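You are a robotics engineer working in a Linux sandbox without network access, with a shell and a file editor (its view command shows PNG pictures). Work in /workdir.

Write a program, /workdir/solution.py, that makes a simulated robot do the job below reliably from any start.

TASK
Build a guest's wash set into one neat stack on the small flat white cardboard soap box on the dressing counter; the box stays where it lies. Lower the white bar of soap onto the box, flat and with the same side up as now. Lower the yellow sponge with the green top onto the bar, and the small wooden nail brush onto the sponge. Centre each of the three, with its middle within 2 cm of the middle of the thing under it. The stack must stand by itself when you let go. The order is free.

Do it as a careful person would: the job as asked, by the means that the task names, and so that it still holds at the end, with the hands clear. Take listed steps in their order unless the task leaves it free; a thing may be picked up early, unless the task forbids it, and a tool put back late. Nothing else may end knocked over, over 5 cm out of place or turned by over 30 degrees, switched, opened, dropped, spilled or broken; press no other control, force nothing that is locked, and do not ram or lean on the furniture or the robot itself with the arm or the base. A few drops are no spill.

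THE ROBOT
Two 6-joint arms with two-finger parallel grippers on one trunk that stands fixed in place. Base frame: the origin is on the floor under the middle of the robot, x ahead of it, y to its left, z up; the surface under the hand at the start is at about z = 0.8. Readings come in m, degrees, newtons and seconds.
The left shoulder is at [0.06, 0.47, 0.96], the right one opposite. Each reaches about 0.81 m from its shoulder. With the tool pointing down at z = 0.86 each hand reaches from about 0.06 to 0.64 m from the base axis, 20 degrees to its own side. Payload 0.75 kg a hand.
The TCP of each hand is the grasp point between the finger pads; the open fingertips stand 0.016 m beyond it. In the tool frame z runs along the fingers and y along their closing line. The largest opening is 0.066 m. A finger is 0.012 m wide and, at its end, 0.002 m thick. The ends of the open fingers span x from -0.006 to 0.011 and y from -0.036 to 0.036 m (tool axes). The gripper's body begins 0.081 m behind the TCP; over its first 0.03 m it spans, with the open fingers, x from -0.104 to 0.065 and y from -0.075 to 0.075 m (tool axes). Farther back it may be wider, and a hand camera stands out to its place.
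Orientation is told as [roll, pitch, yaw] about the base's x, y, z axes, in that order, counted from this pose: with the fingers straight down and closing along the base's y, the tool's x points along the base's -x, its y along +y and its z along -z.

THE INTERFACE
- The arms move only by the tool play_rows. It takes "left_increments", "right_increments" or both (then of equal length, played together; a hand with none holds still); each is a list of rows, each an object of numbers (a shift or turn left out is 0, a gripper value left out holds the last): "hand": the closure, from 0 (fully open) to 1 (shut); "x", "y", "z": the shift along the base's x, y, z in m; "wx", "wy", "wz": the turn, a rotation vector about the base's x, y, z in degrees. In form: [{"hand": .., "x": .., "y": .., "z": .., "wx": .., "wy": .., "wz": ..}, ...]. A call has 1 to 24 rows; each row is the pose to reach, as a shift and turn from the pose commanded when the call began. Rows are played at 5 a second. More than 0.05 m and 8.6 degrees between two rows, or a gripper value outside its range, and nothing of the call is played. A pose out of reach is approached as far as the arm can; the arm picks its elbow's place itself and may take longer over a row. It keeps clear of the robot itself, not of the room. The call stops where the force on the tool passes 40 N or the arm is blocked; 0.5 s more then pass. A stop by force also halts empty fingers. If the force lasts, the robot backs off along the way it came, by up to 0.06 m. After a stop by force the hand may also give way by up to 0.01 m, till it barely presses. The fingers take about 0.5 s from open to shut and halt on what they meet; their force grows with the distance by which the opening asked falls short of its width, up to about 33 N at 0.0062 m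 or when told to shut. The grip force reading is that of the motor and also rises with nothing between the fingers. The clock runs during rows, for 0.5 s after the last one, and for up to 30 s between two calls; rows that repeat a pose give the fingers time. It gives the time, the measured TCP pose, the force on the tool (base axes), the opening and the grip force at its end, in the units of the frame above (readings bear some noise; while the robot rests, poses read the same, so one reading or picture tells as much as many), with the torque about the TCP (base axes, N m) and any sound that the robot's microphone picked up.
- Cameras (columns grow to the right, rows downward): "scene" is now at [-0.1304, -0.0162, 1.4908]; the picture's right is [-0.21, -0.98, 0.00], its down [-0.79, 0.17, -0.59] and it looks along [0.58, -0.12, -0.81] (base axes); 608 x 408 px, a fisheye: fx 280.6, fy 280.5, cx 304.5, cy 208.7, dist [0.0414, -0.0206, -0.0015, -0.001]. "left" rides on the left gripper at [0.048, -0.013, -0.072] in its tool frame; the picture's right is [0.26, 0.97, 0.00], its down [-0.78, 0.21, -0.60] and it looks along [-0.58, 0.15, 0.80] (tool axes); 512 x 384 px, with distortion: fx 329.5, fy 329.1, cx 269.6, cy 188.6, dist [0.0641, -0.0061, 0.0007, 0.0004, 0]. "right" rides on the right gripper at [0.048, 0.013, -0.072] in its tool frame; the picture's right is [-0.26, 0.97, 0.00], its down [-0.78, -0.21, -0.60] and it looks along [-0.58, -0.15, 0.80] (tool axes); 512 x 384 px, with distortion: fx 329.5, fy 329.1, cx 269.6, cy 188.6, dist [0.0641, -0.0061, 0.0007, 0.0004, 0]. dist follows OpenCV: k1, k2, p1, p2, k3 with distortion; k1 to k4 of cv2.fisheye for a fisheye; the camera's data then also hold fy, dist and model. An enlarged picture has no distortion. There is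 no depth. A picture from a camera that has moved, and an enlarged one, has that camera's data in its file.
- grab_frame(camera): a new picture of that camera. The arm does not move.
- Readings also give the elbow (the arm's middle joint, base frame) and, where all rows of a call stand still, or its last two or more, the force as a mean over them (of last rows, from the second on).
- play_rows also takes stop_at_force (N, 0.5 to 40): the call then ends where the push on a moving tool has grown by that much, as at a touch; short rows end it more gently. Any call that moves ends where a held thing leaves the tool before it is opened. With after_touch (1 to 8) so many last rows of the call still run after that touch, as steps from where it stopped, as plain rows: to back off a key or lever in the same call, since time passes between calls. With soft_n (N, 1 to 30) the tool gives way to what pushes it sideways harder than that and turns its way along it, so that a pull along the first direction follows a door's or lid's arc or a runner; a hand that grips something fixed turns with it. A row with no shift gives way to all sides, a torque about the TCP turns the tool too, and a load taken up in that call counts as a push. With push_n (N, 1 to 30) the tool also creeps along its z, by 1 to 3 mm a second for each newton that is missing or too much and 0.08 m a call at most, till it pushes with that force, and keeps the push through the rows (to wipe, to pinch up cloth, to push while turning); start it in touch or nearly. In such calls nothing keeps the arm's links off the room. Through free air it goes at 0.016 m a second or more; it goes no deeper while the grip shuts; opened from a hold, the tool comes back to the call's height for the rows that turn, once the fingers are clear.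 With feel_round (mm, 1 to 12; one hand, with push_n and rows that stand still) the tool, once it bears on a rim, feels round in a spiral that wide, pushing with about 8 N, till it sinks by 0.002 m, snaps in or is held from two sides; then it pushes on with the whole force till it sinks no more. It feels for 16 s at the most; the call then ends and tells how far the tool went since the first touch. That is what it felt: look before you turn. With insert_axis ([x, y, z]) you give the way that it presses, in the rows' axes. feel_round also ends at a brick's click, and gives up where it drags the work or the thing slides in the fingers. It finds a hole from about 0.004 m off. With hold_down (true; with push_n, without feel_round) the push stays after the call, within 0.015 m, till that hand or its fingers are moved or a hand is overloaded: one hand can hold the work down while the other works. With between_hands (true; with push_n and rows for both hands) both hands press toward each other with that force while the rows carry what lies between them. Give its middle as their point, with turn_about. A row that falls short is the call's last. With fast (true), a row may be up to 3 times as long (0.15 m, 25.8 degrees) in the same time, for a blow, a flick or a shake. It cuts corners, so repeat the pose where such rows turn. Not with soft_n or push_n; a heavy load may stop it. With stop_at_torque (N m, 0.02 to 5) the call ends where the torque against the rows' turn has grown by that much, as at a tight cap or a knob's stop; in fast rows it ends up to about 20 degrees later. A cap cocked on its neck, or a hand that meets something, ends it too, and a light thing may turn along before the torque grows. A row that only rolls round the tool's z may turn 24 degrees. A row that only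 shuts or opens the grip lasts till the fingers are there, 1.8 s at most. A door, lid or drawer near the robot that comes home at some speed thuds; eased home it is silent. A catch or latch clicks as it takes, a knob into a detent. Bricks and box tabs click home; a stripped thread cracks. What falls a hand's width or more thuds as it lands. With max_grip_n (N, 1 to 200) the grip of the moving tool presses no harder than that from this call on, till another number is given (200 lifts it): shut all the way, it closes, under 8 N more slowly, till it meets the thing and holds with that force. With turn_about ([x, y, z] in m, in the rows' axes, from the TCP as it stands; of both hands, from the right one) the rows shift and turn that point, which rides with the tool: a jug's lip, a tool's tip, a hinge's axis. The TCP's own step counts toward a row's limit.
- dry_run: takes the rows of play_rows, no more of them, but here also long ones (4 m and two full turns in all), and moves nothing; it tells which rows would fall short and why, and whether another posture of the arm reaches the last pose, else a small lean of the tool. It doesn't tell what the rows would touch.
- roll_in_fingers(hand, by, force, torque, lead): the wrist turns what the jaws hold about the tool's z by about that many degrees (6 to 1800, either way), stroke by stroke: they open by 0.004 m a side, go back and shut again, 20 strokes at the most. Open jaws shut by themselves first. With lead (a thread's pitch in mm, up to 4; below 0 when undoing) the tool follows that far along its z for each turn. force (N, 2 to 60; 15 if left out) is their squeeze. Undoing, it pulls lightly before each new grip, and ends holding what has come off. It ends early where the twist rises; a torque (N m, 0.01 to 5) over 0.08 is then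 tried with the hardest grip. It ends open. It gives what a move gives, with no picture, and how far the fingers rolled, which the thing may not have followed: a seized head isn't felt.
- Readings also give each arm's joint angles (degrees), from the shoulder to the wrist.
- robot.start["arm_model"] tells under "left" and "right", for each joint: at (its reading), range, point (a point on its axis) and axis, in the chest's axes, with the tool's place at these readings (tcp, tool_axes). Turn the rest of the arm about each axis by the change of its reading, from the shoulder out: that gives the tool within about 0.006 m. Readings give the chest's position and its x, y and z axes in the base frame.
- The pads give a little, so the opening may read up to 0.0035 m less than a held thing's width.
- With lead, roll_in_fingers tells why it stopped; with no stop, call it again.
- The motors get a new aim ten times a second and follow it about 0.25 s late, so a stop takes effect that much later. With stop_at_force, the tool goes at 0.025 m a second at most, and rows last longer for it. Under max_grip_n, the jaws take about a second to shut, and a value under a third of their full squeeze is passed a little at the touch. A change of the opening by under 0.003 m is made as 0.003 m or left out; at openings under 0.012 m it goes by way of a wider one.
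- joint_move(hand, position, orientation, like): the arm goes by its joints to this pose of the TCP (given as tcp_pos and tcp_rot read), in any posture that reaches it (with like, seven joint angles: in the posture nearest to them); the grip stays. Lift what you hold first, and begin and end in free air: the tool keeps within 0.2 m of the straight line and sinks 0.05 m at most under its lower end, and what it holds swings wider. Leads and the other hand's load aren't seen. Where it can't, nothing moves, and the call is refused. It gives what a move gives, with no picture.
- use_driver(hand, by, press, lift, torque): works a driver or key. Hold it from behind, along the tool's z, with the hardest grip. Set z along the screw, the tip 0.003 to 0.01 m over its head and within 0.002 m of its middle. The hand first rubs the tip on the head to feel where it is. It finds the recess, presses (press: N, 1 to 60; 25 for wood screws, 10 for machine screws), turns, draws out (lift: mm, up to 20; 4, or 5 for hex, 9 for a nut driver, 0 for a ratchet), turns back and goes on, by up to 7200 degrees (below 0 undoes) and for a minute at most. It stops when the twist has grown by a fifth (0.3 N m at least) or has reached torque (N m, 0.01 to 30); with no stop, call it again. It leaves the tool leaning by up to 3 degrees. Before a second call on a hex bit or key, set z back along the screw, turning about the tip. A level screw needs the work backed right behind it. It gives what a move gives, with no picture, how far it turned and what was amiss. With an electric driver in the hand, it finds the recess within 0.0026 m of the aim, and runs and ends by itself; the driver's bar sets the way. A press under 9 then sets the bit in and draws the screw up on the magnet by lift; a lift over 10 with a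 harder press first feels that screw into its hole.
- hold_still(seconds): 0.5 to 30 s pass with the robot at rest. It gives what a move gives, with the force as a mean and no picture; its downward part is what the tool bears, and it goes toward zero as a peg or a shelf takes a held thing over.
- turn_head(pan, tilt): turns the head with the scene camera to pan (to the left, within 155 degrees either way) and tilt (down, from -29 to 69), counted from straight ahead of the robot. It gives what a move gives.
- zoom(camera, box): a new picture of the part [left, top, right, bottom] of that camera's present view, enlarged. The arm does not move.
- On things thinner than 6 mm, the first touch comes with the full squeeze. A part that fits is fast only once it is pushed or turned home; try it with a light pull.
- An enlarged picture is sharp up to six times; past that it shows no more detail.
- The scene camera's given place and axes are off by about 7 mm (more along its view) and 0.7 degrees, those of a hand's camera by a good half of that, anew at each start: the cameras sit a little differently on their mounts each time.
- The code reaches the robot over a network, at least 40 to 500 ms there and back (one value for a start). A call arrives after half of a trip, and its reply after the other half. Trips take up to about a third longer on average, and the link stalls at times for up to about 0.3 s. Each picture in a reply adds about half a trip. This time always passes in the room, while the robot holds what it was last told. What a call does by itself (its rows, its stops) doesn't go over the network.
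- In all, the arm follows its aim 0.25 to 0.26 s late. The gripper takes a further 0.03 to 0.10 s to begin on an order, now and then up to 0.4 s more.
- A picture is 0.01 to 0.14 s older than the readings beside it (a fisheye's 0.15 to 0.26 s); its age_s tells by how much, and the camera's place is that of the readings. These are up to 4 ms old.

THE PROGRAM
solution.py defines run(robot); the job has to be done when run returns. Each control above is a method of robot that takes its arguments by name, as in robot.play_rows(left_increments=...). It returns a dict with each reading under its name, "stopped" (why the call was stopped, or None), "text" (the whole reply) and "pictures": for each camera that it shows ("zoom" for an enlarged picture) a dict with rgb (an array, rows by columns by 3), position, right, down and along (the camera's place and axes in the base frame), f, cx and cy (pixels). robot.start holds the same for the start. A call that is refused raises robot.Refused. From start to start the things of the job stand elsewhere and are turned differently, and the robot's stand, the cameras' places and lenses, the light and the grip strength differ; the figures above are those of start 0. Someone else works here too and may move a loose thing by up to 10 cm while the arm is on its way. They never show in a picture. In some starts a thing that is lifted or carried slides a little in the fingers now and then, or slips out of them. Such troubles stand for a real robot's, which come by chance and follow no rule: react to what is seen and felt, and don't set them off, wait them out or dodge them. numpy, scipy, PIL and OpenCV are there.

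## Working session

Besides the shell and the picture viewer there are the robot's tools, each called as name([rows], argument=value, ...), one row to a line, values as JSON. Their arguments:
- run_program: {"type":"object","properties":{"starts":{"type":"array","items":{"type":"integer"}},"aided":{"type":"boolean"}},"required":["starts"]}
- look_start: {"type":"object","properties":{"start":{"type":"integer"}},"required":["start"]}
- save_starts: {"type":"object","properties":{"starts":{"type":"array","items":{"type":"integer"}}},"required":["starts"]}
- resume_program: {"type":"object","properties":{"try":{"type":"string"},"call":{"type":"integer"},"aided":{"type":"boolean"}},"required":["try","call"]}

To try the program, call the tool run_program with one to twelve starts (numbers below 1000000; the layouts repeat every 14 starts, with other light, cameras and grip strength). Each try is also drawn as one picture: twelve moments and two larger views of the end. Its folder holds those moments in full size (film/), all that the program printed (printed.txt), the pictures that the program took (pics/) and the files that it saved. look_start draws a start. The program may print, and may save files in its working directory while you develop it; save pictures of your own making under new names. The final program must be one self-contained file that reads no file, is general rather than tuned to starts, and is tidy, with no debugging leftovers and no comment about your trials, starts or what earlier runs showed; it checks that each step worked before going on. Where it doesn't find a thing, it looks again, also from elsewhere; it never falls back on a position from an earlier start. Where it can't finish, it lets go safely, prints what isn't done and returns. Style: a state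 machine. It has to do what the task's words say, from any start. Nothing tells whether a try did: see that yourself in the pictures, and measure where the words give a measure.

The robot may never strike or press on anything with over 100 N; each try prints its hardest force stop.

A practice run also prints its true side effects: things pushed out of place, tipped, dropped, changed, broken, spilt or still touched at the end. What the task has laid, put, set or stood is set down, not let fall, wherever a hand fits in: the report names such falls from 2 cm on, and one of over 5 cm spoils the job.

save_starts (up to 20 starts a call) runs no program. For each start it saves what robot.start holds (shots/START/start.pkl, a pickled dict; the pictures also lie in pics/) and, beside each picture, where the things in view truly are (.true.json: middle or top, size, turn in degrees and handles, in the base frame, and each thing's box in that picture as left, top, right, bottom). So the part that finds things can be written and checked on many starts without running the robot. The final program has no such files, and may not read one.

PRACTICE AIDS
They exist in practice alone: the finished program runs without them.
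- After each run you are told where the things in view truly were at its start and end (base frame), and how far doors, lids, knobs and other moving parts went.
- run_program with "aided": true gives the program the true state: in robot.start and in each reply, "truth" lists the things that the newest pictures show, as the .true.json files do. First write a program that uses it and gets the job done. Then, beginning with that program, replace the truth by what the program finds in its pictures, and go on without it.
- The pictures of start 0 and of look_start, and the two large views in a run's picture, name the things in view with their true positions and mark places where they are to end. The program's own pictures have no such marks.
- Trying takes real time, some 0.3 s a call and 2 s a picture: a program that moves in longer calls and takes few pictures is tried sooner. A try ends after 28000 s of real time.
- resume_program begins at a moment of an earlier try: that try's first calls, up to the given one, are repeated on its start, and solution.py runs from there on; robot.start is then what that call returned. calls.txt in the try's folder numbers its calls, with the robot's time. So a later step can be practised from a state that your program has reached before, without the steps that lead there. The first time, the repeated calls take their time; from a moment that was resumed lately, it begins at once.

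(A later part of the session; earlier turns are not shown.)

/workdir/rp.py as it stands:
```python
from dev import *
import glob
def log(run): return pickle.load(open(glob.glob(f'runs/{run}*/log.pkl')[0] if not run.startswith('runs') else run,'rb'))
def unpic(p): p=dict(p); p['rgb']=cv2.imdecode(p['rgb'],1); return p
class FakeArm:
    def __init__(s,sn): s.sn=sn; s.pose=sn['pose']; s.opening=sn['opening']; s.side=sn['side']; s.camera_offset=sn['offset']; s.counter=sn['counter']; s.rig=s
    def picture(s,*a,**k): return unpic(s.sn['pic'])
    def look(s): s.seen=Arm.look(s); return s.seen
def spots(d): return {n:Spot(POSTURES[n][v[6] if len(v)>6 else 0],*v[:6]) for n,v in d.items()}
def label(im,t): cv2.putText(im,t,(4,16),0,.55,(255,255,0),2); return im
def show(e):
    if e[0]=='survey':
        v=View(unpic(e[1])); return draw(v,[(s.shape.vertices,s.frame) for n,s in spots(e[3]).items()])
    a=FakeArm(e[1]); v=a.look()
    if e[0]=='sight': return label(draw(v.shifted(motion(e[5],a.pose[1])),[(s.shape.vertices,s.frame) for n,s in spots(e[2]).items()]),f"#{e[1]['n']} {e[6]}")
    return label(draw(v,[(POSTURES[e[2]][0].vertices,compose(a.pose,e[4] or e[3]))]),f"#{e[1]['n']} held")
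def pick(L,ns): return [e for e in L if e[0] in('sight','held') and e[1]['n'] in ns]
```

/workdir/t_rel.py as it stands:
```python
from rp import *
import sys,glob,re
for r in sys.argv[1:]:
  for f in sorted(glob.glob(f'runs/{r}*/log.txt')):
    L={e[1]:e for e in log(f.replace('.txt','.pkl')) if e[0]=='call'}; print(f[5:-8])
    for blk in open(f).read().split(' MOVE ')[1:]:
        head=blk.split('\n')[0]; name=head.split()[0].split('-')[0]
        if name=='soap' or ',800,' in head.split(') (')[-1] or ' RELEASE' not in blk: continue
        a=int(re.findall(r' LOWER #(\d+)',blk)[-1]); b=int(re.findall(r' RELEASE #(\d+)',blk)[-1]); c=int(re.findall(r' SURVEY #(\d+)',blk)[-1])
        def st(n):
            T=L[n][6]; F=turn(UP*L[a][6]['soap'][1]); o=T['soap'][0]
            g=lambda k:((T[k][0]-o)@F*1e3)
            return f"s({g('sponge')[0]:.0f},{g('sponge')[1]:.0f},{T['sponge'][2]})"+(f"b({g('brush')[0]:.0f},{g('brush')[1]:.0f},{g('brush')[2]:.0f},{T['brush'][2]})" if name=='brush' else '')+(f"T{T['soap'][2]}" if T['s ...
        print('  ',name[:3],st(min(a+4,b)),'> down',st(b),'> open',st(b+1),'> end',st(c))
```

```bash
cd /workdir && cat src/p6_job.py
```

```text
# ------------------------------------------------------------------------------ state machine

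HEAD_VIEWS = ((4, 48, (185, 130, 425, 290)), (-12, 52, (140, 90, 470, 310)), (22, 52, (140, 90, 470, 310)))
HAND_VIEWS = (("left", 0.31, 0.26), ("left", 0.31, 0.1), ("right", 0.31, -0.08))
CENTRED = 0.016
EMPTY = 0.008
DOUBTFUL = 2
MOST_TROUBLES = 16
MOST_MOVES = 30


class State(Enum):
    PREPARE = auto()
    SURVEY = auto()
    SEARCH = auto()
    PLAN = auto()
    SHOVE = auto()
    AIM = auto()
    APPROACH = auto()
    GRASP = auto()
    CARRY = auto()
    LOWER = auto()
    OVERTURN = auto()
    RELEASE = auto()
    RETREAT = auto()
    RECOVER = auto()
    GIVE_UP = auto()
    DONE = auto()


class Job:
    """Each state is a method that does one step, checks it and names the next state.

    Doubts count how often in a row a thing was not as it seemed; a doubtful one is moved before all else.
    """

    def __init__(self, robot):
        self.rig = Rig(robot)
        self.arms = {side: Arm(self.rig, side) for side in SHOULDERS}
        self.arm = self.arms["left"]
        self.things, self.pile, self.last_seen, self.doubts = {}, {"box": Spot(BOX)}, {}, Counter()
        self.overview = self.planner = self.move = self.sighting = self.aimed = self.held = self.seat = None
        self.failed_states, self.moves, self.attempts = [], 0, 0

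    def run(self):
        state = State.PREPARE
        while state is not State.DONE:
            try:
                state = getattr(self, state.name.lower())()
            except Trouble as trouble:
                print(f"{state.name}: {trouble}")
                self.failed_states.append(state)
                state = State.RECOVER if len(self.failed_states) < 2 * MOST_TROUBLES else State.GIVE_UP

    # What the states share.

    def obstacles(self, without=None):
        if self.planner is None:
            return [everywhere(COUNTER_Z + 0.1)]
        return [everywhere(COUNTER_Z - 0.015), self.planner.clutter, *obstacles_of(self.things, without)]

    def head_view(self, pan, tilt, box):
        self.rig.call("turn_head", pan=pan, tilt=tilt)
        return View(self.rig.picture("zoom", camera="scene", box=list(box)))

    def hand_view(self, side, x, y):
        self.arm = self.arms[side]
        self.arm.travel((attitude(0, 10), np.array([x, y, 1.02])), self.obstacles())
        view = self.arm.look()
        self.arm.park(self.obstacles())
        return view

    def take_in(self, view):
        """Add what a view shows to the known things; true once all four are known."""
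        self.things = with_loose(view, self.things) if self.things else interpret(view, self.pile)
        self.last_seen.update(self.things)
        return len(self.things) == len(LAYERS)

    def glimpse_rest(self):
        """Take patches of colour for the things that lie askew; true if each has one."""
        things = self.things or with_loose(self.overview, {"box": self.last_seen["box"]})
        patches = {name: glimpse(without_things(self.overview, things), name, self.last_seen.get(name, things["box"]))
                   for name in LAYERS if name not in things}
        if None in patches.values():
            return False
        self.things = {**things, **patches}
        self.doubts |= Counter(dict.fromkeys(patches, DOUBTFUL))
        return True

    def begin(self, move):
        self.move, self.arm, self.aimed, self.attempts = move, self.arms[move.side], None, 0
        if not move.grip.force:
            return State.SHOVE
        return State.AIM if move.target.is_stacked else State.APPROACH

    def settle_over(self, pile, goal, height):
        """Find a pile from above and come down to a height over a goal pose on or beside it."""
        arm, top = self.arm, list(pile.values())[-1]
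        sighting, middle = Sighting(arm, pile, self.things), top.point + UP * 0.6 * top.shape.size[2]
        high, low = raised(goal, height + 0.035), raised(goal, height)
        arm.travel(peeking(high, middle), self.obstacles())
        sighting.find()
        for pose in (high, low):
            arm.glide(sighting.reading(peeking(pose, middle)))
            sighting.follow()
        sighting.fix_tilt()
        arm.glide(sighting.reading(low))
        return sighting

    def settle_beside(self, spot, goal):
        """Come over a goal pose, guided by the nearest thing beyond doubt if there is one near a spot."""
        known = [name for name in self.things.keys() - list(self.pile)[:-1]
                 if self.doubts[name] < DOUBTFUL and self.things[name].distance(spot) < 0.1]
        if not known:
            self.arm.travel(raised(goal, 0.05), self.obstacles())
            return Sighting(self.arm, {}, {})
        guide = min(known, key=lambda name: self.things[name].distance(spot))
        self.doubts[guide] += 1
        sighting = self.settle_over(self.pile if guide in self.pile else {guide: self.things[guide]}, goal, 0.05)
        self.doubts[guide] = 0
        return sighting

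    def holding(self):
        return self.held is not None and self.arm.opening > EMPTY

    def check_hold(self):
        if not self.holding():
            raise Trouble(f"the {self.move.name} is not in the fingers")

    def let_go(self):
        self.arm.let_go(self.move.grip.opening)
        self.held = None

    def release_pose(self):
        return (self.aimed or self.sighting).reading(compose(self.move.target.frame, inverse(self.held)))

    # The states.

    def prepare(self):
        """Take both hands out of the head camera's sight and measure their cameras' mounts."""
        for arm in self.arms.values():
            self.arm = arm
            arm.park(self.obstacles())
            arm.anchor()
            for _ in range(2):
                if arm.calibrate():
                    break
                arm.glide((arm.command[0], arm.command[1] + [0.05, 0, 0]), 0.025)
        return State.SURVEY

    def survey(self):
        self.things, self.overview = {}, self.head_view(*HEAD_VIEWS[0])
        return State.PLAN if self.take_in(self.overview) else State.SEARCH

    def search(self):
        """Look for what is missing with the head turned, then by colour, then with the hands' cameras."""
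        found = (any(map(self.take_in, starmap(self.head_view, HEAD_VIEWS)))
                 or self.move and self.glimpse_rest()
                 or any(map(self.take_in, starmap(self.hand_view, HAND_VIEWS)))
                 or self.last_seen and self.glimpse_rest())
        return State.PLAN if found else State.GIVE_UP

    def plan(self):
        """Judge the stack as it stands, and choose the next move."""
        things = self.things
        self.planner = planner = self.planner or Planner(*clutter_and_edge(self.overview, things))
        self.pile = pile = {name: things[name] for name in LAYERS if name == "box" or things[name].is_stacked}
        *covered, top = pile
        sound = all(upper in pile and pile[lower].distance(pile[upper]) < CENTRED
                    for lower, upper in zip(covered, LAYERS[1:]))
        if sound and top == LAYERS[-1]:
            print("The stack stands.")
            return State.DONE
        self.moves += 1
        if self.moves > MOST_MOVES or len(self.failed_states) > MOST_TROUBLES:
            return State.GIVE_UP
        unfit = [name for name in LAYERS[1:] if name not in covered
                 and (things[name].is_standing or self.doubts[name] >= DOUBTFUL)]
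        if not unfit:
            return self.begin(planner.next_move(things, pile) if sound else planner.aside(top, things, pile))
        name = min(unfit, key=self.doubts.get)
        liftable = name == top and not things[name].is_standing and self.doubts[name] < 2 * DOUBTFUL
        return self.begin(planner.aside(name, things, pile) if liftable else planner.shove(name, things))

    def shove(self):
        """Push a thing that stands, leans or has no room for the fingers, so that it lies flat and free."""
        move, arm = self.move, self.arm
        start, end = (compose(spot.frame, move.grip.frame) for spot in (move.source, move.target))
        arm.set_opening(move.grip.opening)
        sighting = self.settle_beside(move.source, start)
        self.doubts[move.name] += 1
        start, end = sighting.reading(start), sighting.reading(end)
        arm.line_up(start, 0.026)
        arm.sink(start, start[1][2])
        if arm.pose[1][2] > start[1][2] + 0.014:
            raise Trouble(f"the fingers do not get down behind the {move.name}")
        arm.steer(end[1])
        arm.steer(end[1] + (start[1] - end[1]) * 0.012 / move.source.distance(move.target))
        arm.rise(0.035)
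        self.things[move.name], self.doubts[move.name] = move.target, 0
        return State.RETREAT

    def aim(self):
        """Measure the stack with the empty hand, from the posture in which it will set the thing down."""
        move, arm, top = self.move, self.arm, list(self.pile)[-1]
        goal = compose(move.target.frame, move.grip.frame)
        self.doubts[top] += 1
        self.aimed = self.settle_over(self.pile, goal, 0.03)
        self.aimed.follow()
        pose = self.aimed.reading(goal)
        arm.creep(pose, min(0.0, pose[1][2] + 0.016 - arm.pose[1][2]))
        self.aimed.follow()
        self.doubts[top] = 0
        arm.rise(0.02)
        return State.APPROACH

    def approach(self):
        """Come down around the thing, steered by the hand camera.

        After a mishap the soap may lie upside down, which shows by its lack of lettering.
        """
        move, arm = self.move, self.arm
        goal = compose(move.source.frame, move.grip.frame)
        self.doubts[move.name] += 1
        arm.set_opening(move.grip.opening)
        pile = {**self.pile, move.name: move.source} if move.source.is_stacked else {move.name: move.source}
        self.sighting = sighting = self.settle_over(pile, goal, 0.05)
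        sighting.follow()
        if move.name == "soap":
            self.move = replace(move, source=rocked(sighting.view, move.source))
            if self.failed_states and move.target.is_stacked and lettering(sighting.view, move.source.frame) is None:
                print("The soap lies upside down.")
                arm.park(self.obstacles())
                return self.begin(self.planner.overturning("soap", self.things, self.pile))
        for height in (0.038, 0.028, 0.017, 0.007, 0.0):
            mark = raised(goal, height)
            for _ in range(5):
                pose = sighting.reading(mark)
                arm.creep(pose, min(0.0, pose[1][2] - arm.pose[1][2]))
                sighting.follow()
                along, across, above = (sighting.true(arm.pose)[1] - mark[1]) @ turn(UP * angles_of(goal[0])[0])
                if abs(across) < 0.002 and abs(along) < 0.003 and above < 0.003:
                    break
            else:
                raise Trouble(f"the hand does not settle over the {move.name}")
        return State.GRASP

    def grasp(self):
        """Close the fingers, which centres the thing between them, and lift it; put it back if it slides."""
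        move, arm, start = self.move, self.arm, self.arm.pose
        axes, point = compose(inverse(self.sighting.true(start)), move.source.frame)
        arm.set_opening(0.0, move.grip.force)
        width = arm.opening
        if not move.grip.widths[0] < width < move.grip.widths[1]:
            self.let_go()
            raise Trouble(f"the fingers do not close on the {move.name}")
        self.held, self.doubts[move.name] = (axes, point - (axes @ move.grip.frame[1] + point) * [0, 1, 0]), 0
        self.seat = arm.look().maps["sponge"] if move.name == "sponge" else None
        arm.rise(0.015)
        self.check_hold()
        if width - arm.opening > 0.003 * (1 + self.failed_states.count(State.GRASP)):
            arm.sink(start, start[1][2])
            self.let_go()
            raise Trouble(f"the {move.name} slides in the fingers")
        return State.CARRY

    def carry(self):
        """Bring the thing over its place. The sponge may swing about its corner, and then is unfit for the stack."""
        move, arm = self.move, self.arm
        if move.target.is_stacked:
            self.pile[move.name] = move.target
        load = placed(move.source.footprint(), compose(self.held, inverse(move.source.frame)))
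        arm.travel(raised(self.release_pose(), 0.055), self.obstacles(move.name), load)
        self.check_hold()
        if self.aimed and self.seat is not None and overlap(self.seat, arm.look().maps["sponge"]) < 0.8:
            self.attempts += 1
            raise Trouble("the sponge has swung in the fingers")
        return State.OVERTURN if move.target.is_overturned else State.LOWER

    def lower(self):
        """Allow for a slide in the fingers, line up, and come down until the thing is borne.

        Pressed onto the soap, the sponge would squeeze out sideways, so there the height alone counts.
        """
        arm, move = self.arm, self.move
        if move.name != "sponge":
            self.held = reseated(arm, move.source.shape, self.held)
        goal = self.release_pose()
        arm.rise(goal[1][2] + 0.03 - arm.pose[1][2])
        arm.glide(raised(goal, 0.045))
        arm.line_up(goal, 0.022)
        if move.name == "sponge":
            arm.sink(goal, goal[1][2] - (0.001 if self.aimed else 0.004))
        elif move.name == "brush" and self.aimed:
            arm.sink(goal, goal[1][2] + 0.005)
        elif not arm.sink(goal, goal[1][2] - 0.02):
            raise Trouble(f"nothing bears the {move.name}")
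        self.check_hold()
        return State.RELEASE

    def overturn(self):
        """Stand the thing on its end, so that it comes to lie on its other face when it is let go."""
        arm, goal = self.arm, self.release_pose()
        arm.glide(raised(goal, 0.03))
        arm.steer(goal[1])
        self.check_hold()
        return State.RELEASE

    def release(self):
        move, arm = self.move, self.arm
        self.let_go()
        self.things[move.name] = move.target
        if arm.opening < move.grip.opening - 0.004:
            raise Trouble("the fingers do not open")
        arm.rise(0.035)
        return State.RETREAT

    def retreat(self):
        self.arm.park(self.obstacles())
        return State.SURVEY

    def recover(self):
        """Try again with what is still held, else take it back; with an empty hand, start afresh."""
        arm, move = self.arm, self.move
        if move is not None:
            self.planner.shun(move)
        if self.held is not None:
            arm.set_opening(0.0, move.grip.force)
        if self.holding():
            self.attempts += 1
            if self.attempts > 1:
                self.move, self.aimed = replace(move, target=move.source), None
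            arm.rise(0.015)
            return State.CARRY
        if self.held is not None:
            self.let_go()
        arm.rise(0.035)
        if self.failed_states[-1] is State.RETREAT:
            arm.anchor()
        return State.RETREAT if self.planner else State.PREPARE

    def give_up(self):
        """Set down what is still held right where it is, and tell what is not done."""
        with suppress(Trouble):
            if self.holding():
                self.arm.sink(self.arm.pose, COUNTER_Z)
                self.release()
        undone = [name for name in LAYERS[1:] if name not in self.things or not self.things[name].is_stacked]
        print("Not done:", ", ".join(undone) or "centring")
        return State.DONE


def run(robot):
    Job(robot).run()
```

```bash
cd /workdir && cat src/p5_arm.py
```

```text
# -------------------------------------------------------------------------------------- arms

class Trouble(Exception):
    """A step did not go as it should."""


class Rig:
    """The robot with its latest readings and the pose that each arm was last told."""

    def __init__(self, robot):
        self.robot, self.readings = robot, dict(robot.start)
        self.commands = {side: self.pose(side) for side in SHOULDERS}

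    def pose(self, side):
        return attitude(*self.readings[f"{side}_tcp_rot"][::-1]), np.array(self.readings[f"{side}_tcp_pos"])

    def call(self, control, **arguments):
        try:
            reply = getattr(self.robot, control)(**arguments)
        except self.robot.Refused as refusal:
            raise Trouble(f"{control} was refused: {refusal}") from refusal
        self.readings.update(reply)
        if reply.get("stopped"):
            self.commands = {side: self.pose(side) for side in SHOULDERS}
            raise Trouble(f"a move was stopped: {reply['stopped']}")
        for side in SHOULDERS:
            if f"{side} hand out of reach" in reply["text"]:
                self.commands[side] = self.pose(side)
                raise Trouble(f"the {side} hand fell short")
        return reply

    def picture(self, control, **arguments):
        return next(iter(self.call(control, **arguments)["pictures"].values()))


class Arm:
    """One arm's moves and its hand camera."""

    def __init__(self, rig, side):
        self.rig, self.side = rig, side
        self.first_posture = list(rig.readings[f"{side}_joint angles"])
        self.camera_offset = np.zeros(3)
        self.counter = None
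        self.tilt, self.tilt_spread = np.zeros(2), 3.5

    @property
    def pose(self):
        return self.rig.pose(self.side)

    @property
    def command(self):
        return self.rig.commands[self.side]

    @property
    def opening(self):
        return self.rig.readings[f"{self.side}_gripper_width"]

    @property
    def usual_error(self):
        """What is known beforehand of the error of the hand's pose: its tilt as last measured."""
        return np.array([0, 0, 0, *self.tilt, 0])

    def play(self, poses, opening=None, **options):
        for first in range(0, len(poses), 18):
            batch, (axes, point) = poses[first:first + 18], self.command
            rows = [dict(zip(("x", "y", "z", "wx", "wy", "wz"),
                             map(float, [*(pose[1] - point), *turn_vector(pose[0] @ axes.T)]))) for pose in batch]
            if opening is not None:
                rows[0]["hand"] = closure(opening)
            self.rig.call("play_rows", **{f"{self.side}_increments": rows}, **options)
            self.rig.commands[self.side] = batch[-1]

    def set_opening(self, opening, force=200):
        self.play([self.command] * 4, opening, max_grip_n=force)

    def let_go(self, opening):
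        """Open little by little, so that nothing springs out of the fingers."""
        steps = np.arange(opening, self.opening, -0.004)[::-1]
        self.rig.call("play_rows", **{f"{self.side}_increments": [
            {"hand": closure(step)} for step in [*steps, opening, opening]]})

    def glide(self, goal, pace=0.012):
        """A short straight move of the command, at so many m a row."""
        self.play(straight(self.command, goal, pace) + [goal])

    def creep(self, goal, climb, stuck=False):
        """A small exact move: the shoulder alone climbs, and the wrist alone points the hand at the goal.

        The elbow rests and the shoulder keeps one direction, so their friction does not bend the path.
        A shoulder that has just reversed may be stuck, and is then not counted on to follow.
        """
        shoulder = SHOULDERS[self.side]
        radius = (self.pose[1] - shoulder) * [1, 1, 0]
        rotation = turn(np.degrees(np.cross(radius, UP) * climb / (radius @ radius)))
        tilt = rotation, shoulder - rotation @ shoulder
        axes, point = self.pose if stuck else compose(tilt, self.pose)
        along = axes[:, 2]
        aim = along[:2] + np.clip((goal[1] - point)[:2], -0.008, 0.008) / WRIST_LENGTH
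        swivel = np.degrees(np.cross(along, np.append(aim, -np.sqrt(max(1 - aim @ aim, 0.05)))))
        swivel += along * np.clip((turn_vector(goal[0] @ axes.T) - swivel)[2] / along[2], -4, 4)
        axes, point = compose(tilt, self.command)
        wrist, axes = point - WRIST_LENGTH * axes[:, 2], turn(swivel) @ axes
        self.glide((axes, wrist + WRIST_LENGTH * axes[:, 2]), 0.006)

    def rise(self, height):
        """Straight up from where the hand is."""
        start = self.pose
        for _ in range(14):
            risen = self.pose[1][2] - start[1][2]
            if risen > height:
                break
            self.creep(start, 0.008 if risen < 0.012 else 0.012, stuck=risen < 0.002)

    def line_up(self, goal, height):
        """Come down to a height over a goal."""
        for _ in range(6):
            self.creep(goal, min(0.0, goal[1][2] + height - self.pose[1][2]))
            miss = self.pose[1] - goal[1]
            if np.hypot(*miss[:2]) < 0.0015 and miss[2] < height + 0.004:
                break

    def sink(self, goal, floor):
        """Come down over a goal in small steps; true if the hand is held up before it gets to the floor.

        Until the shoulder has begun to move, its friction may hold the hand for many steps.
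        """
        heights = [self.pose[1][2]]
        while heights[-1] > floor:
            stalled = len(heights) > 1 and heights[-2] - heights[-1] < 0.0007
            self.creep(self.pose if stalled else goal, -0.002, stuck=stalled)
            heights.append(self.pose[1][2])
            patience = 4 if heights[0] - heights[-1] > 0.003 else 13
            if len(heights) > patience and heights[-1 - patience] - heights[-1] < 0.002:
                self.creep(self.pose, 0.005, stuck=True)
                return True
        return False

    def steer(self, point):
        """Go straight to a point in small steps, each making up for how the hand trails its command."""
        for waypoint in np.linspace(self.pose[1], point, int(np.linalg.norm(point - self.pose[1]) / 0.007) + 2)[1:]:
            miss = waypoint - self.pose[1]
            if np.linalg.norm(miss) > 0.035:
                raise Trouble(f"the {self.side} hand is held up")
            self.glide((self.command[0], self.command[1] + np.clip(miss, -0.012, 0.012)))

    def travel(self, goal, obstacles, load=None):
        """A long move that passes over the obstacles with the hand and with the points of its load."""
        points = hand_points(self.opening) if load is None else np.vstack([hand_points(self.opening), load])
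        poses = self.swing(self.command, goal)
        floors = []
        for pose in poses:
            body = placed(points, pose)
            floors.append(pose[1][2] + max(np.max(
                obstacle.top + 0.06 - body[:, 2], initial=-1.0, where=look_up(obstacle.distance, body) < 0.04)
                for obstacle in obstacles))
        floors = np.minimum(np.maximum.accumulate(floors), np.maximum.accumulate(floors[::-1])[::-1])
        floors = maximum_filter1d(floors, 3)
        rows = [self.command]
        for pose in [raised(pose, max(0.0, floor - pose[1][2])) for pose, floor in zip(poses, floors)]:
            rows += straight(rows[-1], pose, 0.025)
        self.play(rows[1:] + rows[-1:])

    def swing(self, start, goal):
        """Poses between two, the wrist going straight and turning the way that its stop allows."""
        ends = []
        for axes, point in (start, goal):
            heading, angles = posture(self.side, axes, point)[1], angles_of(axes)
            angles[0] = heading + wrap(angles[0] - heading)
            ends.append(np.array([*(point - WRIST_LENGTH * axes[:, 2])[:2], point[2], *angles]))
        change = ends[1] - ends[0]
        length = np.linalg.norm(change[:3]) + 0.1 * np.radians(abs(change[3]))
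        poses = []
        for state in np.linspace(*ends, int(max(length / 0.022, np.linalg.norm(change[3:]) / 7.5)) + 2):
            axes = attitude(*state[3:])
            poses.append((axes, state[:3] + WRIST_LENGTH * axes[:, 2] * [1, 1, 0]))
        return poses

    def parking_pose(self, most_twist):
        """At the side, out of the head camera's sight, with the wrist's twist much as it is."""
        heading = posture(self.side, *self.command)[1]
        twist = np.clip(wrap(angles_of(self.command[0])[0] - heading), -most_twist, most_twist)
        point = np.array([0.30, 0.9 * SHOULDERS[self.side][1], 1.04])
        return attitude(posture(self.side, attitude(0), point)[1] + twist), point

    def park(self, obstacles):
        self.travel(self.parking_pose(150), obstacles)

    def anchor(self):
        """Park by the joints, in the first posture, so that later shifts count from a known pose."""
        axes, point = self.parking_pose(120)
        self.rig.call("joint_move", hand=self.side, position=point.tolist(),
                      orientation=angles_of(axes)[::-1].tolist(), like=self.first_posture)
        self.rig.commands[self.side] = axes, point

    def calibrate(self):
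        """Find where the hand camera sits on its mount from the open fingers in its picture."""
        view = View(self.rig.picture("grab_frame", camera=self.side))
        axes, point = self.pose
        fingers = {sign: Shape((), "dark", finger(sign, self.opening, 0.035)) for sign in (1, -1)}
        offset, _, support = fit(view, fingers, lambda shift: dict.fromkeys(fingers, (axes, point + axes @ shift)),
                                 np.zeros(3), np.eye(3) / 0.004 ** 2, (30, 20, 12, 6, 3, 3))
        found = min(share.confirmed for share in support.values()) > 0.45
        if found:
            self.camera_offset = offset
        return found

    def look(self):
        picture = self.rig.picture("grab_frame", camera=self.side)
        view = View(picture, -self.pose[0] @ self.camera_offset, self.counter)
        for sign in (1, -1):
            view.hidden |= cv2.dilate(view.silhouette(finger(sign, self.opening, 0.068), self.pose), np.ones((7, 7)))
        if self.counter is None:
            self.counter = view.counter
        return view


def closure(opening):
    return float(np.clip(1 - opening / FULL_OPENING, 0, 1))


def straight(start, goal, pace):
    """Evenly spaced poses after start, up to goal."""
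    shift, twist = goal[1] - start[1], turn_vector(goal[0] @ start[0].T)
    count = int(max(np.linalg.norm(shift) / pace, np.linalg.norm(twist) / 8)) + 1
    return [(turn(twist * share) @ start[0], start[1] + shift * share) for share in np.arange(1, count + 1) / count]


def peeking(pose, point):
    """A pose, swivelled about the wrist if need be so that a point is well within the camera's picture."""
    axes, wrist = pose[0], pose[1] - WRIST_LENGTH * pose[0][:, 2]
    x, _, z = (point - wrist) @ axes
    axes = axes @ turn([0, max(0.0, np.degrees(np.arctan2(x, z)) + 9), 0])
    return axes, wrist + WRIST_LENGTH * axes[:, 2]


def motion(values, centre):
    """The frame that turns about a centre by values[3:6] degrees and shifts by values[:3]."""
    rotation = turn(values[3:6])
    return rotation, centre + values[:3] - rotation @ centre


def corrected(view, pose, error):
    """A hand camera's view from where it truly is, given the error of the hand's pose."""
    return view.shifted(motion(error, pose[1]))


def reseated(arm, shape, held):
    """A held thing's frame in the tool's, shifted by as much as the hand camera shows it to have slid."""
    def seat(values):
        return compose(motion(values, np.zeros(3)), held)

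    values, _, support = fit(arm.look(), {"held": shape}, lambda trial: {"held": compose(arm.pose, seat(trial))},
                             np.zeros(6), np.diag(np.power([0.008, 0.001, 0.008, 2, 6, 2], -2.0)),
                             (40, 24, 14, 8, 5, 3))
    return (held[0], seat(values)[1]) if confirmed(support) > 0.5 else held


class Sighting:
    """Follows a pile in the hand camera, and so learns how far the hand is from where it reads.

    The top of the pile is the reference. All other things have some play, and help to tell the tilt.
    """

    def __init__(self, arm, pile, things):
        self.arm, self.names, self.things = arm, list(pile), {**things, **pile}
        self.error = arm.usual_error
        self.covariance = np.diag(np.square([0.02, 0.02, 0.008, arm.tilt_spread, arm.tilt_spread, 5]))
        self.drift = np.array([0.002, 0.002, 0.002, 0.7, 0.7, 0.7])
        self.view = None

    def true(self, pose):
        return turn(self.error[3:]) @ pose[0], pose[1] + self.error[:3]

    def reading(self, pose):
        return turn(self.error[3:]).T @ pose[0], pose[1] - self.error[:3]

    def find(self):
        view, top = self.arm.look(), self.names[-1]
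        results = []
        for guess in candidates(view, {top: self.things[top]}, turns=(-15, 0, 15)):
            offset = self.things[top].point - guess[top].point
            if np.linalg.norm(offset) < 0.05:
                error, covariance, pile, support = self._fit(view, [*offset, *self.error[3:]], (24, 24, 14, 8))
                if abs(error[2]) < 0.018 and np.hypot(*error[3:5]) < 10:
                    results.append((likeness(corrected(view, self.arm.pose, error), pile, support), error, covariance))
        sureness, *state = max(results, key=lambda result: result[0], default=(0.0,))
        if sureness < LIKELY:
            raise Trouble(f"the {top} is not where it was")
        self.error, self.covariance = state

    def follow(self):
        self.covariance = self.covariance + np.diag(self.drift ** 2)
        view = self.arm.look()
        error, covariance, _, support = self._fit(view, self.error, (14, 8))
        if confirmed(support) < 0.5:
            raise Trouble(f"the {self.names[-1]} has moved")
        self.error, self.covariance, self.view = error, covariance, corrected(view, self.arm.pose, error)

    def fix_tilt(self):
        """Keep the tilt from here on: close up, rounded outlines would only lead it astray."""
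        self.arm.tilt, self.arm.tilt_spread = self.error[3:5], 1.8
        self.drift[3:5] = 0.0
        self.covariance = np.linalg.inv(np.linalg.inv(self.covariance) + np.diag([0, 0, 0, 400, 400, 0]))

    def _fit(self, view, start, spans):
        centre = self.arm.pose[1]
        play = np.ravel([[1e-5, 1e-5, 0.01] if name == self.names[-1] else [0.004, 0.004, 3] for name in self.things])

        def frames_of(values):
            back = inverse(motion(values, centre))
            return {name: compose(back, spot.frame) for name, spot in nudged(self.things, values[6:]).items()}

        information = block_diag(np.linalg.inv(self.covariance), np.diag(play ** -2.0))
        mean = np.append(self.error, 0 * play)
        shapes = shapes_of(self.things)
        values = fit(view, shapes, frames_of, mean, information, spans, np.append(start, 0 * play))[0]
        if self.names == ["box", "soap"]:
            frame = frames_of(values)["soap"]
            offset = lettering(view, frame)
            if offset is not None:
                values[:3] -= frame[0] @ offset
        values, posterior, support = fit(view, shapes, frames_of, mean, information, (5, 3, 3), values)
        spots = nudged(self.things, values[6:])
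        return (values[:6], np.linalg.inv(posterior)[:6, :6],
                {name: spots[name] for name in self.names}, {name: support[name] for name in self.names})
```

```bash
cd /workdir && cat t_tr.py t_j.py; ls runs | tail -12; python t_gap.py brush 025; python t_gap.py soap 025; python t_gap.py sponge 025; python t_rel.py 025
```

```text
from rp import *
import sys
r,a,b=sys.argv[1],int(sys.argv[2]),int(sys.argv[3]); side=sys.argv[4]
for e in log(r):
    if e[0]=='call' and a<=e[1]<=b:
        R=e[4]; T=e[6]
        print(e[1],e[2][:5],R['clock'],np.round(np.array(R[side+'_tcp_pos'])*1e3).astype(int),np.round(R[side+'_tcp_rot']).astype(int),'w',round(R[side+'_gripper_width']*1e3,1),' '.join(f"{n[:3]}({c[0]*1e3:.0f},{c[1]*1e3:.0f},{c[2]*1e3:.0f},y{y:.0f},t{t})" for n,(c,y,t) in T.items() if n in sys.argv[5:]), R.get('sound') or '')
from rp import *
import sys
L=log(sys.argv[1]); side=sys.argv[4]
for e in L:
    if e[0]=='call' and int(sys.argv[2])<=e[1]<=int(sys.argv[3]) and e[2]!='grab_frame':
        r=e[4]; print(e[1],np.round(np.array(r[side+'_tcp_pos'])*1e3,1),np.round(e[5][side][1]*1e3,1),r[side+'_tcp_rot'],r[side+'_joint angles'],r[side+'_ft_force'],r[side+'_moment'])
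024_start44
024_start45
024_start46
024_start47
025_start48
025_start49
025_start50
025_start51
025_start52
025_start53
025_start54
025_start55
025_start48 brush left 0 28 c2 gap at goal -1.9 at 4.1 final 2.0 tilt 6 +0 moved 1
025_start49 brush left 0 20 c2 gap at goal -3.8 at 4.4 final 1.0 tilt 2 +4 moved 2
025_start50 brush left 0 20 c2 gap at goal -2.8 at 3.9 final 1.0 tilt 3 +6 moved 2
025_start51 brush left 0 20 c3 gap at goal -2.2 at 3.7 final 2.0 tilt 3 +1 moved 0
025_start52 brush left 0 28 c2 gap at goal -4.0 at 4.7 final 1.0 tilt 4 +2 moved 2
025_start53 brush left 0 20 c2 gap at goal -4.7 at 4.7 final 0.0 tilt 5 +5 moved 1
025_start54 brush-p1 left 0 35 c7 gap at goal -2.9 at 4.7 final 1.0 tilt 177 +0 moved 0
025_start55 brush left 0 28 c2 gap at goal -3.1 at 4.3 final 1.0 tilt 3 +5 moved 1
025_start48 soap left 0 20 c2 gap at goal -5.0 at 4.6 final 0.0 tilt 0 0 moved 0
025_start49 soap left 0 28 c3 gap at goal -2.9 at 1.8 final 0.0 tilt 4 0 moved 0
025_start50 soap left 0 20 c2 gap at goal -1.4 at 1.1 final 0.0 tilt 5 0 moved 0
025_start51 soap left 0 20 c2 gap at goal -0.9 at 1.5 final 0.0 tilt 1 0 moved 0
025_start52 soap left 0 28 c2 gap at goal -3.4 at 1.8 final 0.0 tilt 1 0 moved 0
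025_start53 soap left 0 20 c2 gap at goal -3.5 at 3.4 final 0.0 tilt 5 0 moved 0
025_start54 soap left 0 28 c3 gap at goal -2.4 at 3.0 final 0.0 tilt 2 0 moved 0
025_start55 soap left 0 28 c3 gap at goal -1.7 at 1.7 final 0.0 tilt 3 0 moved 0
025_start48 sponge left 45 13 c8 gap at goal 5.3 at -1.4 final 4.0 tilt +3 0 moved 0
025_start49 sponge left 45 13 c1 gap at goal 1.6 at -1.3 final 1.0 tilt +3 0 moved 0
025_start50 sponge-p1 left -45 13 c9 gap at goal 0.3 at -3.4 final 0.0 tilt +5 0 moved 0
025_start51 sponge left 45 13 c1 gap at goal 1.5 at -2.2 final 0.0 tilt +2 0 moved 0
025_start52 sponge left 45 13 c1 gap at goal 1.4 at -2.8 final 0.0 tilt +3 0 moved 0
025_start53 sponge left 45 13 c1 gap at goal 2.1 at -1.7 final 1.0 tilt +3 0 moved 0
025_start54 sponge left 45 13 c1 gap at goal 2.5 at -2.9 final 1.0 tilt +5 0 moved 0
025_start55 sponge left -45 13 c2 gap at goal -2.4 at -2.1 final 0.0 tilt +7 0 moved 0
025_start48
   spo s(7,-2,+3) > down s(6,-1,+3) > open s(5,-2,+0) > end s(5,-2,+0)
   bru s(5,-2,+0)b(6,-1,87,5) > down s(5,-1,+1)b(5,0,66,6) > open s(6,-1,+1)b(6,0,63,4) > end s(6,-1,+1)b(6,0,63,4)
025_start49
   spo s(-8,2,+2) > down s(-9,3,+2) > open s(-8,5,+4) > end s(-8,5,+4)
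   bru s(-8,5,+4)b(-9,3,83,1) > down s(-10,5,+2)b(-10,3,65,3) > open s(-10,5,+3)b(-12,8,63,8) > end s(-10,5,+3)b(-11,7,63,8)
025_start50
   spo s(4,1,+5) > down s(3,2,+3) > open s(0,6,+6) > end s(0,6,+6)
   bru s(0,6,+6)b(1,-1,83,2) > down s(0,4,+1)b(2,-2,65,3) > open s(0,4,+1)b(3,-1,63,2) > end s(0,4,+1)b(3,-1,63,2)
025_start51
   spo s(-1,-1,+3) > down s(-1,-1,+2) > open s(1,-1,+1) > end s(1,-1,+1)
   bru s(1,-1,+1)b(1,4,78,2) > down s(1,-1,+1)b(1,3,66,3) > open s(1,-1,+1)b(1,4,63,4) > end s(1,-1,+1)b(1,4,63,4)
025_start52
   spo s(-0,3,+2) > down s(-0,2,+2) > open s(1,2,+2) > end s(1,2,+2)
   bru s(1,2,+2)b(0,-2,82,3) > down s(0,0,+2)b(-1,-0,65,4) > open s(0,-1,+0)b(0,-3,64,1) > end s(0,-1,+0)b(0,-3,64,1)
025_start53
   spo s(-5,2,+3) > down s(-4,1,+3) > open s(-3,10,+5) > end s(-3,10,+5)
   bru s(-3,10,+5)b(-6,4,79,5) > down s(-5,10,+3)b(-5,5,64,5) > open s(-5,10,+5)b(-6,8,63,11) > end s(-5,10,+5)b(-6,8,63,11)
025_start54
   spo s(2,0,+5) > down s(1,-0,+3) > open s(2,-1,+0) > end s(2,-1,+0)
   bru s(-0,-7,+0)b(-1,0,76,177) > down s(-0,-7,+0)b(1,-1,65,177) > open s(-0,-7,+0)b(1,-1,63,179) > end s(-0,-7,+0)b(1,-1,63,179)
025_start55
   spo s(3,-1,+12) > down s(1,2,+3) > open s(1,7,+5) > end s(1,7,+5)
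   bru s(1,7,+5)b(1,-1,86,3) > down s(2,6,+2)b(1,-0,65,3) > open s(2,6,+1)b(2,-0,63,4) > end s(2,6,+1)b(2,-0,63,4)
```

```bash
cd /workdir && grep -n -i -E "stopped|force" runs/025_start54/calls.txt | head; cat runs/025_start54/printed.txt | cut -c1-300; cat runs/025_start54/log.txt | grep -n -E "RECOVER|CARRY|APPROACH|MOVE|M " | head -60
```

```text
CARRY: a move was stopped: stopped in row 17 (; CARRY: a move was stopped: stopped in row 5 (r; RECOVER: a move was stopped: stopped in row 3 ; APPROACH: the brush has moved; The stack stands. soap(1,1,32,y-1,t0) sponge(-0,-7,31,y12,t+0) brush(1,6,32,y0,t179)
9: MOVE soap left 0 28 c3 (411,16,800,y1) (529,165,834,y-120)
10: AIM #11 t 14.2
16: APPROACH #28 t 36.0
29: CARRY #58 t 68.7
42: MOVE sponge left 45 13 c1 (405,163,800,y2) (529,165,864,y-120)
43: AIM #88 t 110.7
49: APPROACH #104 t 130.7
62: CARRY #132 t 162.8
75: MOVE brush right 0 20 c13 (427,-82,800,y0) (460,-55,800,y105)
76: APPROACH #162 t 204.5
88: CARRY #189 t 243.8
101: MOVE brush left 0 35 c9 (459,-48,800,y107) (529,163,896,y78)
102: AIM #224 t 290.5
108: APPROACH #240 t 315.8
121: CARRY #269 t 345.1
122:CARRY: a move was stopped: stopped in row 17 (left hand): the held thing left the tool; the commanded pose is now the measured one
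123: RECOVER #270 t 349.4
129: MOVE brush-p1 right 0 28 c10 (463,24,800,y78) (460,-55,800,y105)
130: APPROACH #282 t 368.3
144: CARRY #314 t 416.2
145:CARRY: a move was stopped: stopped in row 5 (right hand): the held thing left the tool; the commanded pose is now the measured one
146: RECOVER #315 t 418.4
147:RECOVER: a move was stopped: stopped in row 3 (right hand): the force on the tool passed its limit at 40 N (the readings are from after the stop); the commanded pose is now the measured one
148: RECOVER #323 t 430.9
154: MOVE brush-p1 right 0 35 c11 (464,33,800,y75) (460,-55,800,y105)
155: APPROACH #333 t 446.0
160:APPROACH: the brush has moved
161: RECOVER #343 t 466.9
167: MOVE brush-p1 right 0 20 c12 (467,-49,800,y75) (460,-55,800,y105)
168: APPROACH #353 t 481.2
182: CARRY #384 t 520.8
195: MOVE brush-p1 left 0 35 c7 (461,-53,800,y109) (531,166,896,y71)
196: AIM #418 t 561.8
202: APPROACH #434 t 587.8
216: CARRY #466 t 619.1
```

```bash
cd /workdir && python t_tr.py 025_start54 310 326 right brush soap sponge; python t_j.py 025_start54 311 326 right
```

```text
310 play_ 411.4 [464  42 822] [   1   27 -102] w 35.3 soa(533,173,849,y-121,t0) spo(527,177,880,y-110,t+0) bru(467,33,817,y-101,t180) 
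311 play_ 412.6 [464  42 822] [   1   27 -103] w 35.3 soa(533,173,849,y-121,t0) spo(527,177,880,y-110,t+0) bru(467,33,818,y-101,t180) 
312 play_ 413.8 [465  43 826] [   1   28 -102] w 35.3 soa(533,173,849,y-121,t0) spo(527,177,880,y-110,t+0) bru(468,35,822,y-101,t179) 
313 play_ 415.0 [462  40 829] [   1   27 -102] w 35.3 soa(533,173,849,y-121,t0) spo(527,177,880,y-110,t+0) bru(465,31,825,y-101,t180) 
314 play_ 416.2 [464  42 836] [   2   28 -102] w 35.3 soa(533,173,849,y-121,t0) spo(527,177,880,y-110,t+0) bru(467,33,832,y-101,t179) 
315 play_ 418.4 [468  45 941] [   2   28 -101] w 0.0 soa(533,173,849,y-121,t0) spo(527,177,880,y-110,t+0) bru(468,42,817,y-106,t180) 
316 play_ 419.8 [468  45 941] [   2   28 -101] w 0.0 soa(533,173,849,y-121,t0) spo(527,177,880,y-110,t+0) bru(468,42,817,y-106,t180) 
317 play_ 423.5 [468  44 939] [   2   28 -101] w 53.9 soa(533,173,849,y-121,t0) spo(527,177,880,y-110,t+0) bru(468,42,817,y-106,t180) 
318 play_ 424.7 [468  45 945] [   2   29 -101] w 53.9 soa(533,173,849,y-121,t0) spo(527,177,880,y-110,t+0) bru(468,42,817,y-106,t180) 
319 play_ 425.9 [468  43 944] [   2   28 -101] w 53.9 soa(533,173,849,y-121,t0) spo(527,177,880,y-110,t+0) bru(468,42,817,y-106,t180) 
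320 play_ 427.1 [467  43 942] [   2   28 -101] w 53.9 soa(533,173,849,y-121,t0) spo(527,177,880,y-110,t+0) bru(468,42,817,y-106,t180) 
321 play_ 428.3 [468  46 952] [   2   29 -101] w 53.9 soa(533,173,849,y-121,t0) spo(527,177,880,y-110,t+0) bru(468,42,817,y-106,t180) 
322 play_ 429.5 [469  44 964] [   3   30 -101] w 53.9 soa(533,173,849,y-121,t0) spo(527,177,880,y-110,t+0) bru(468,42,817,y-106,t180) 
323 play_ 430.9 [467  43 978] [   4   30 -101] w 53.9 soa(533,173,849,y-121,t0) spo(527,177,880,y-110,t+0) bru(468,42,817,y-106,t180) 
324 play_ 432.1 [467  42 983] [   4   30 -101] w 53.9 soa(533,173,849,y-121,t0) spo(527,177,880,y-110,t+0) bru(468,42,817,y-106,t180) 
325 play_ 433.3 [468  44 978] [   4   31 -101] w 53.9 soa(533,173,849,y-121,t0) spo(527,177,880,y-110,t+0) bru(468,42,817,y-106,t180) 
326 play_ 434.5 [467  43 984] [   4   31 -100] w 53.9 soa(533,173,849,y-121,t0) spo(527,177,880,y-110,t+0) bru(468,42,817,y-106,t180) 
311 [463.7  42.2 822.5] [466.8  46.5 843.8] [0.8, 27.2, -102.6] [48.0, 55.5, 0.0, 50.2, 15.9, 50.9, 143.3] [13.3, 14.6, -4.1] [-0.26, 0.01, 0.11]
312 [464.8  43.3 826.1] [467.9  47.7 852. ] [1.3, 27.9, -102.4] [48.0, 55.1, 0.0, 50.4, 15.9, 50.3, 143.1] [23.2, 26.1, -5.6] [-0.32, 0.14, 0.11]
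313 [461.8  40.2 829.1] [469.1  48.6 860.1] [0.7, 26.9, -102.5] [48.0, 54.4, 0.0, 50.9, 15.8, 51.5, 143.3] [-4.0, -4.5, -9.3] [0.29, -0.19, -0.13]
314 [464.2  42.2 836.4] [468.2  47.2 866.6] [1.5, 27.8, -102.1] [48.0, 53.9, 0.0, 50.8, 15.7, 51.1, 143.2] [9.3, 10.4, -7.3] [-0.32, 0.24, 0.11]
315 [468.   44.8 940.9] [468.   44.8 940.9] [2.0, 28.4, -101.3] [47.9, 51.0, 0.0, 36.4, 13.4, 67.3, 147.2] [-3.3, -2.2, -1.4] [-0.07, -0.08, -0.06]
316 [467.8  44.8 940.6] [468.   44.8 940.9] [1.9, 28.4, -101.4] [47.9, 51.0, 0.0, 36.4, 13.5, 67.3, 147.2] [11.0, 13.0, 5.2] [-0.29, 0.11, 0.06]
317 [467.9  43.6 939.3] [468.   44.8 940.9] [2.0, 28.1, -101.3] [47.9, 51.0, 0.0, 36.6, 13.3, 67.4, 147.2] [-17.0, -18.6, -6.4] [0.13, -0.29, -0.06]
318 [468.2  45.  945.3] [468.   44.8 940.9] [2.1, 28.6, -101.2] [47.9, 51.0, 0.0, 35.6, 13.4, 67.9, 147.3] [17.5, 18.2, 5.0] [-0.23, 0.27, 0.06]
319 [468.3  43.3 943.7] [468.1  44.9 948.9] [2.2, 28.1, -101.2] [47.9, 51.0, 0.0, 35.8, 13.0, 68.0, 147.4] [23.0, 25.8, 5.0] [-0.21, 0.35, 0.09]
320 [466.8  42.7 942.1] [467.8  43.5 956. ] [1.9, 27.8, -101.3] [47.9, 50.9, 0.0, 36.2, 13.2, 68.2, 147.3] [-3.5, -5.0, -9.3] [0.22, -0.3, -0.04]
321 [468.5  45.5 952.2] [467.3  43.7 964.1] [2.4, 29.0, -101.0] [47.9, 50.7, 0.0, 35.0, 13.4, 68.3, 147.4] [1.3, 3.0, -6.2] [0.24, -0.09, -0.03]
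322 [468.9  44.2 964. ] [468.2  44.4 972.7] [3.1, 29.7, -100.9] [47.9, 49.5, 0.0, 35.2, 13.1, 68.3, 147.6] [21.9, 25.1, 2.8] [-0.12, 0.08, 0.03]
323 [467.1  43.1 978. ] [467.1  43.1 978. ] [3.5, 30.5, -100.7] [47.9, 48.0, 0.0, 35.7, 13.2, 68.5, 147.7] [4.0, 5.3, 2.4] [-0.22, 0.0, 0.01]
324 [466.6  42.4 983.3] [467.1  43.1 978. ] [3.6, 30.5, -100.6] [47.9, 47.9, 0.0, 34.8, 13.1, 69.4, 147.9] [-16.7, -18.5, -9.4] [0.33, -0.18, 0.0]
325 [467.6  43.8 978.1] [466.9  42.9 986. ] [3.6, 30.7, -100.7] [47.9, 47.9, 0.0, 35.8, 13.3, 68.2, 147.6] [14.3, 17.8, 0.6] [-0.06, -0.12, -0.03]
326 [467.   43.4 984. ] [467.4  43.6 994.7] [3.7, 30.8, -100.4] [47.9, 47.8, 0.0, 34.9, 13.3, 69.0, 147.6] [-5.3, -7.6, -10.4] [0.33, -0.15, -0.07]
```

```bash
cd /workdir && cp -r src src_v22 && cat mk.sh && ./mk.sh final && wc solution.py && awk 'length>120{print FILENAME": "FNR}' solution.py; python -m pyflakes solution.py 2>&1 | head; cat src/p1_base.py
```

```text
#!/bin/bash
cd /workdir; cat src/p*.py > solution.py; [ "$1" = final ] || cat debug.py >> solution.py; python -c "import solution"
 1589  8563 75642 solution.py
python3.13: No module named pyflakes
"""Stack a bar of soap, a sponge and a nail brush on a soap box with two arms.

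The head camera surveys the counter, a planner picks the next move (straight onto the stack, or by
way of a free spot where one arm cannot reach both ends), and the hand camera steers each grasp
and measures each target. A new survey after every move checks the outcome.
"""
from collections import Counter
from contextlib import suppress
from copy import copy
from dataclasses import dataclass, field, replace
from enum import Enum, auto
from itertools import product, starmap

import cv2
import numpy as np
from scipy.linalg import block_diag
from scipy.ndimage import gaussian_filter1d, map_coordinates, maximum_filter1d, minimum_filter, minimum_filter1d
from scipy.spatial.transform import Rotation

COUNTER_Z = 0.8
LAYERS = ("box", "soap", "sponge", "brush")
UP = np.array([0.0, 0.0, 1.0])


# ---------------------------------------------------------------------------------- geometry

def turn(vector):
    """Rotation matrix of a rotation vector in degrees."""
    return cv2.Rodrigues(np.radians(np.asarray(vector, float)))[0]


def turn_vector(matrix):
    return Rotation.from_matrix(matrix).as_rotvec(degrees=True)


def attitude(yaw, lean=0.0, roll=0.0):
    """The tool's axes; with no angles the fingers point down and close along the base's y."""
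    angles = np.stack(np.broadcast_arrays(roll, lean, yaw), axis=-1)
    return Rotation.from_euler("xyz", angles, degrees=True).as_matrix() * [-1, 1, -1]


def angles_of(axes):
    """The yaw, lean and roll of the tool's axes."""
    return Rotation.from_matrix(axes * [-1, 1, -1]).as_euler("xyz", degrees=True)[::-1]


def compose(outer, inner):
    """Chain two frames, each a pair of axes and origin."""
    return outer[0] @ inner[0], outer[0] @ inner[1] + outer[1]


def inverse(frame):
    return frame[0].T, -frame[0].T @ frame[1]


def placed(points, frame):
    return points @ frame[0].T + frame[1]


def raised(frame, height):
    return frame[0], frame[1] + UP * height


def wrap(angle, period=360.0):
    return (angle + period / 2) % period - period / 2


def ramp(value, low, high):
    """0 at low, 1 at high, straight between."""
    return np.clip((value - low) / (high - low), 0.0, 1.0)


def rounded_solid(length, width, corner, profile):
    """Vertices of a convex solid: rounded rectangles at the (height, inset) pairs of profile."""
    vertices = []
    for (height, inset), quarter, step in product(profile, range(4), range(7)):
        radius = max(corner - inset, 0.0)
        angle, diagonal = np.radians(90 * quarter + 15 * step), np.radians(90 * quarter + 45)
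        vertices.append([
            np.sign(np.cos(diagonal)) * (length / 2 - inset - radius) + radius * np.cos(angle),
            np.sign(np.sin(diagonal)) * (width / 2 - inset - radius) + radius * np.sin(angle),
            height])
    return np.array(vertices)


@dataclass(frozen=True, eq=False)
class Shape:
    """A thing in one posture; its frame lies in the middle of its underside, x lengthwise.

    The vertices give the outline of its main colour; parts are its layers, each a colour and vertices.
    """
    size: tuple
    colour: str
    vertices: np.ndarray
    parts: tuple = ()

    def tumbled(self, *vector):
        """The same thing, resting on the face that a turn brings down."""
        rotation = turn(vector)
        size = np.abs(rotation) @ self.size
        frame = rotation, (UP * size[2] - rotation @ UP * self.size[2]) / 2
        return Shape(tuple(size), self.colour, placed(self.vertices, frame),
                     tuple((colour, placed(vertices, frame)) for colour, vertices in self.parts))


def slab(length, width, corner, bottom, top, bevel):
    return rounded_solid(length, width, corner, [
        (bottom, bevel), (bottom + 1.6 * bevel, 0.0), (top - 1.6 * bevel, 0.0), (top, bevel)])


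BOX = Shape((0.092, 0.062, 0.034), "carton", slab(0.092, 0.061, 0.007, 0.0, 0.034, 0.0023))
SOAP = Shape((0.087, 0.057, 0.030), "white", rounded_solid(0.087, 0.055, 0.023, [
    (0.015 + 0.015 * np.sin(angle), 0.011 * (1 - np.cos(angle))) for angle in np.radians(np.arange(-90, 91, 15))]))
SPONGE = Shape((0.096, 0.066, 0.032), "sponge", slab(0.096, 0.0655, 0.0075, 0.0, 0.032, 0.0017), (
    ("yellow", slab(0.096, 0.0655, 0.0075, 0.0, 0.0245, 0.0017)),
    ("green", slab(0.096, 0.0655, 0.0075, 0.0245, 0.032, 0.0017))))
WOOD = slab(0.095, 0.036, 0.012, 0.015, 0.034, 0.0025)
BRUSH = Shape((0.095, 0.036, 0.034), "wood", WOOD, (
    ("bristles", slab(0.082, 0.025, 0.006, 0.0, 0.015, 0.0)), ("wood", WOOD)))
ROLLS = ((180, 0, 0), (90, 0, 0), (-90, 0, 0))
UPENDS = (-120 * np.ones(3) / np.sqrt(3), 120 * np.array([1, -1, 1]) / np.sqrt(3))
POSTURES = {"box": [BOX], "soap": [SOAP],
            "sponge": [SPONGE, *starmap(SPONGE.tumbled, ROLLS + UPENDS)],
            "brush": [BRUSH, *starmap(BRUSH.tumbled, ROLLS)]}


@dataclass(frozen=True)
class Spot:
    """How a thing lies: its posture, the middle of its underside, its heading and its tilts about x and y."""
    shape: Shape
    x: float = 0.45
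    y: float = 0.0
    z: float = COUNTER_Z
    yaw: float = 0.0
    tilt_x: float = 0.0
    tilt_y: float = 0.0

    @property
    def point(self):
        return np.array([self.x, self.y, self.z])

    @property
    def frame(self):
        return turn([self.tilt_x, self.tilt_y, 0]) @ turn(UP * self.yaw), self.point

    @property
    def top(self):
        return self.z + self.shape.size[2]

    @property
    def is_standing(self):
        return self.shape.size[2] > 0.05

    @property
    def is_overturned(self):
        return np.hypot(self.tilt_x, self.tilt_y) > 90

    @property
    def is_stacked(self):
        return self.z > COUNTER_Z + 0.02 and not self.is_overturned

    def moved(self, dx, dy, dyaw=0.0):
        return replace(self, x=self.x + dx, y=self.y + dy, yaw=wrap(self.yaw + dyaw))

    def distance(self, other):
        return float(np.hypot(self.x - other.x, self.y - other.y))

    def footprint(self, inset=0.0):
        """Points spread over the underside."""
        length, width = np.array(self.shape.size[:2]) / 2 - inset
        return placed(np.array(list(product(np.linspace(-length, length, 5), (-width, 0, width), [0]))), self.frame)

    def covers(self, points):
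        """Whether any of the points is over or under the thing."""
        local = placed(np.atleast_2d(points), inverse(self.frame))
        return bool(np.all(np.abs(local[:, :2]) < np.array(self.shape.size[:2]) / 2, axis=1).any())


def shapes_of(things):
    return {name: spot.shape for name, spot in things.items()}
```

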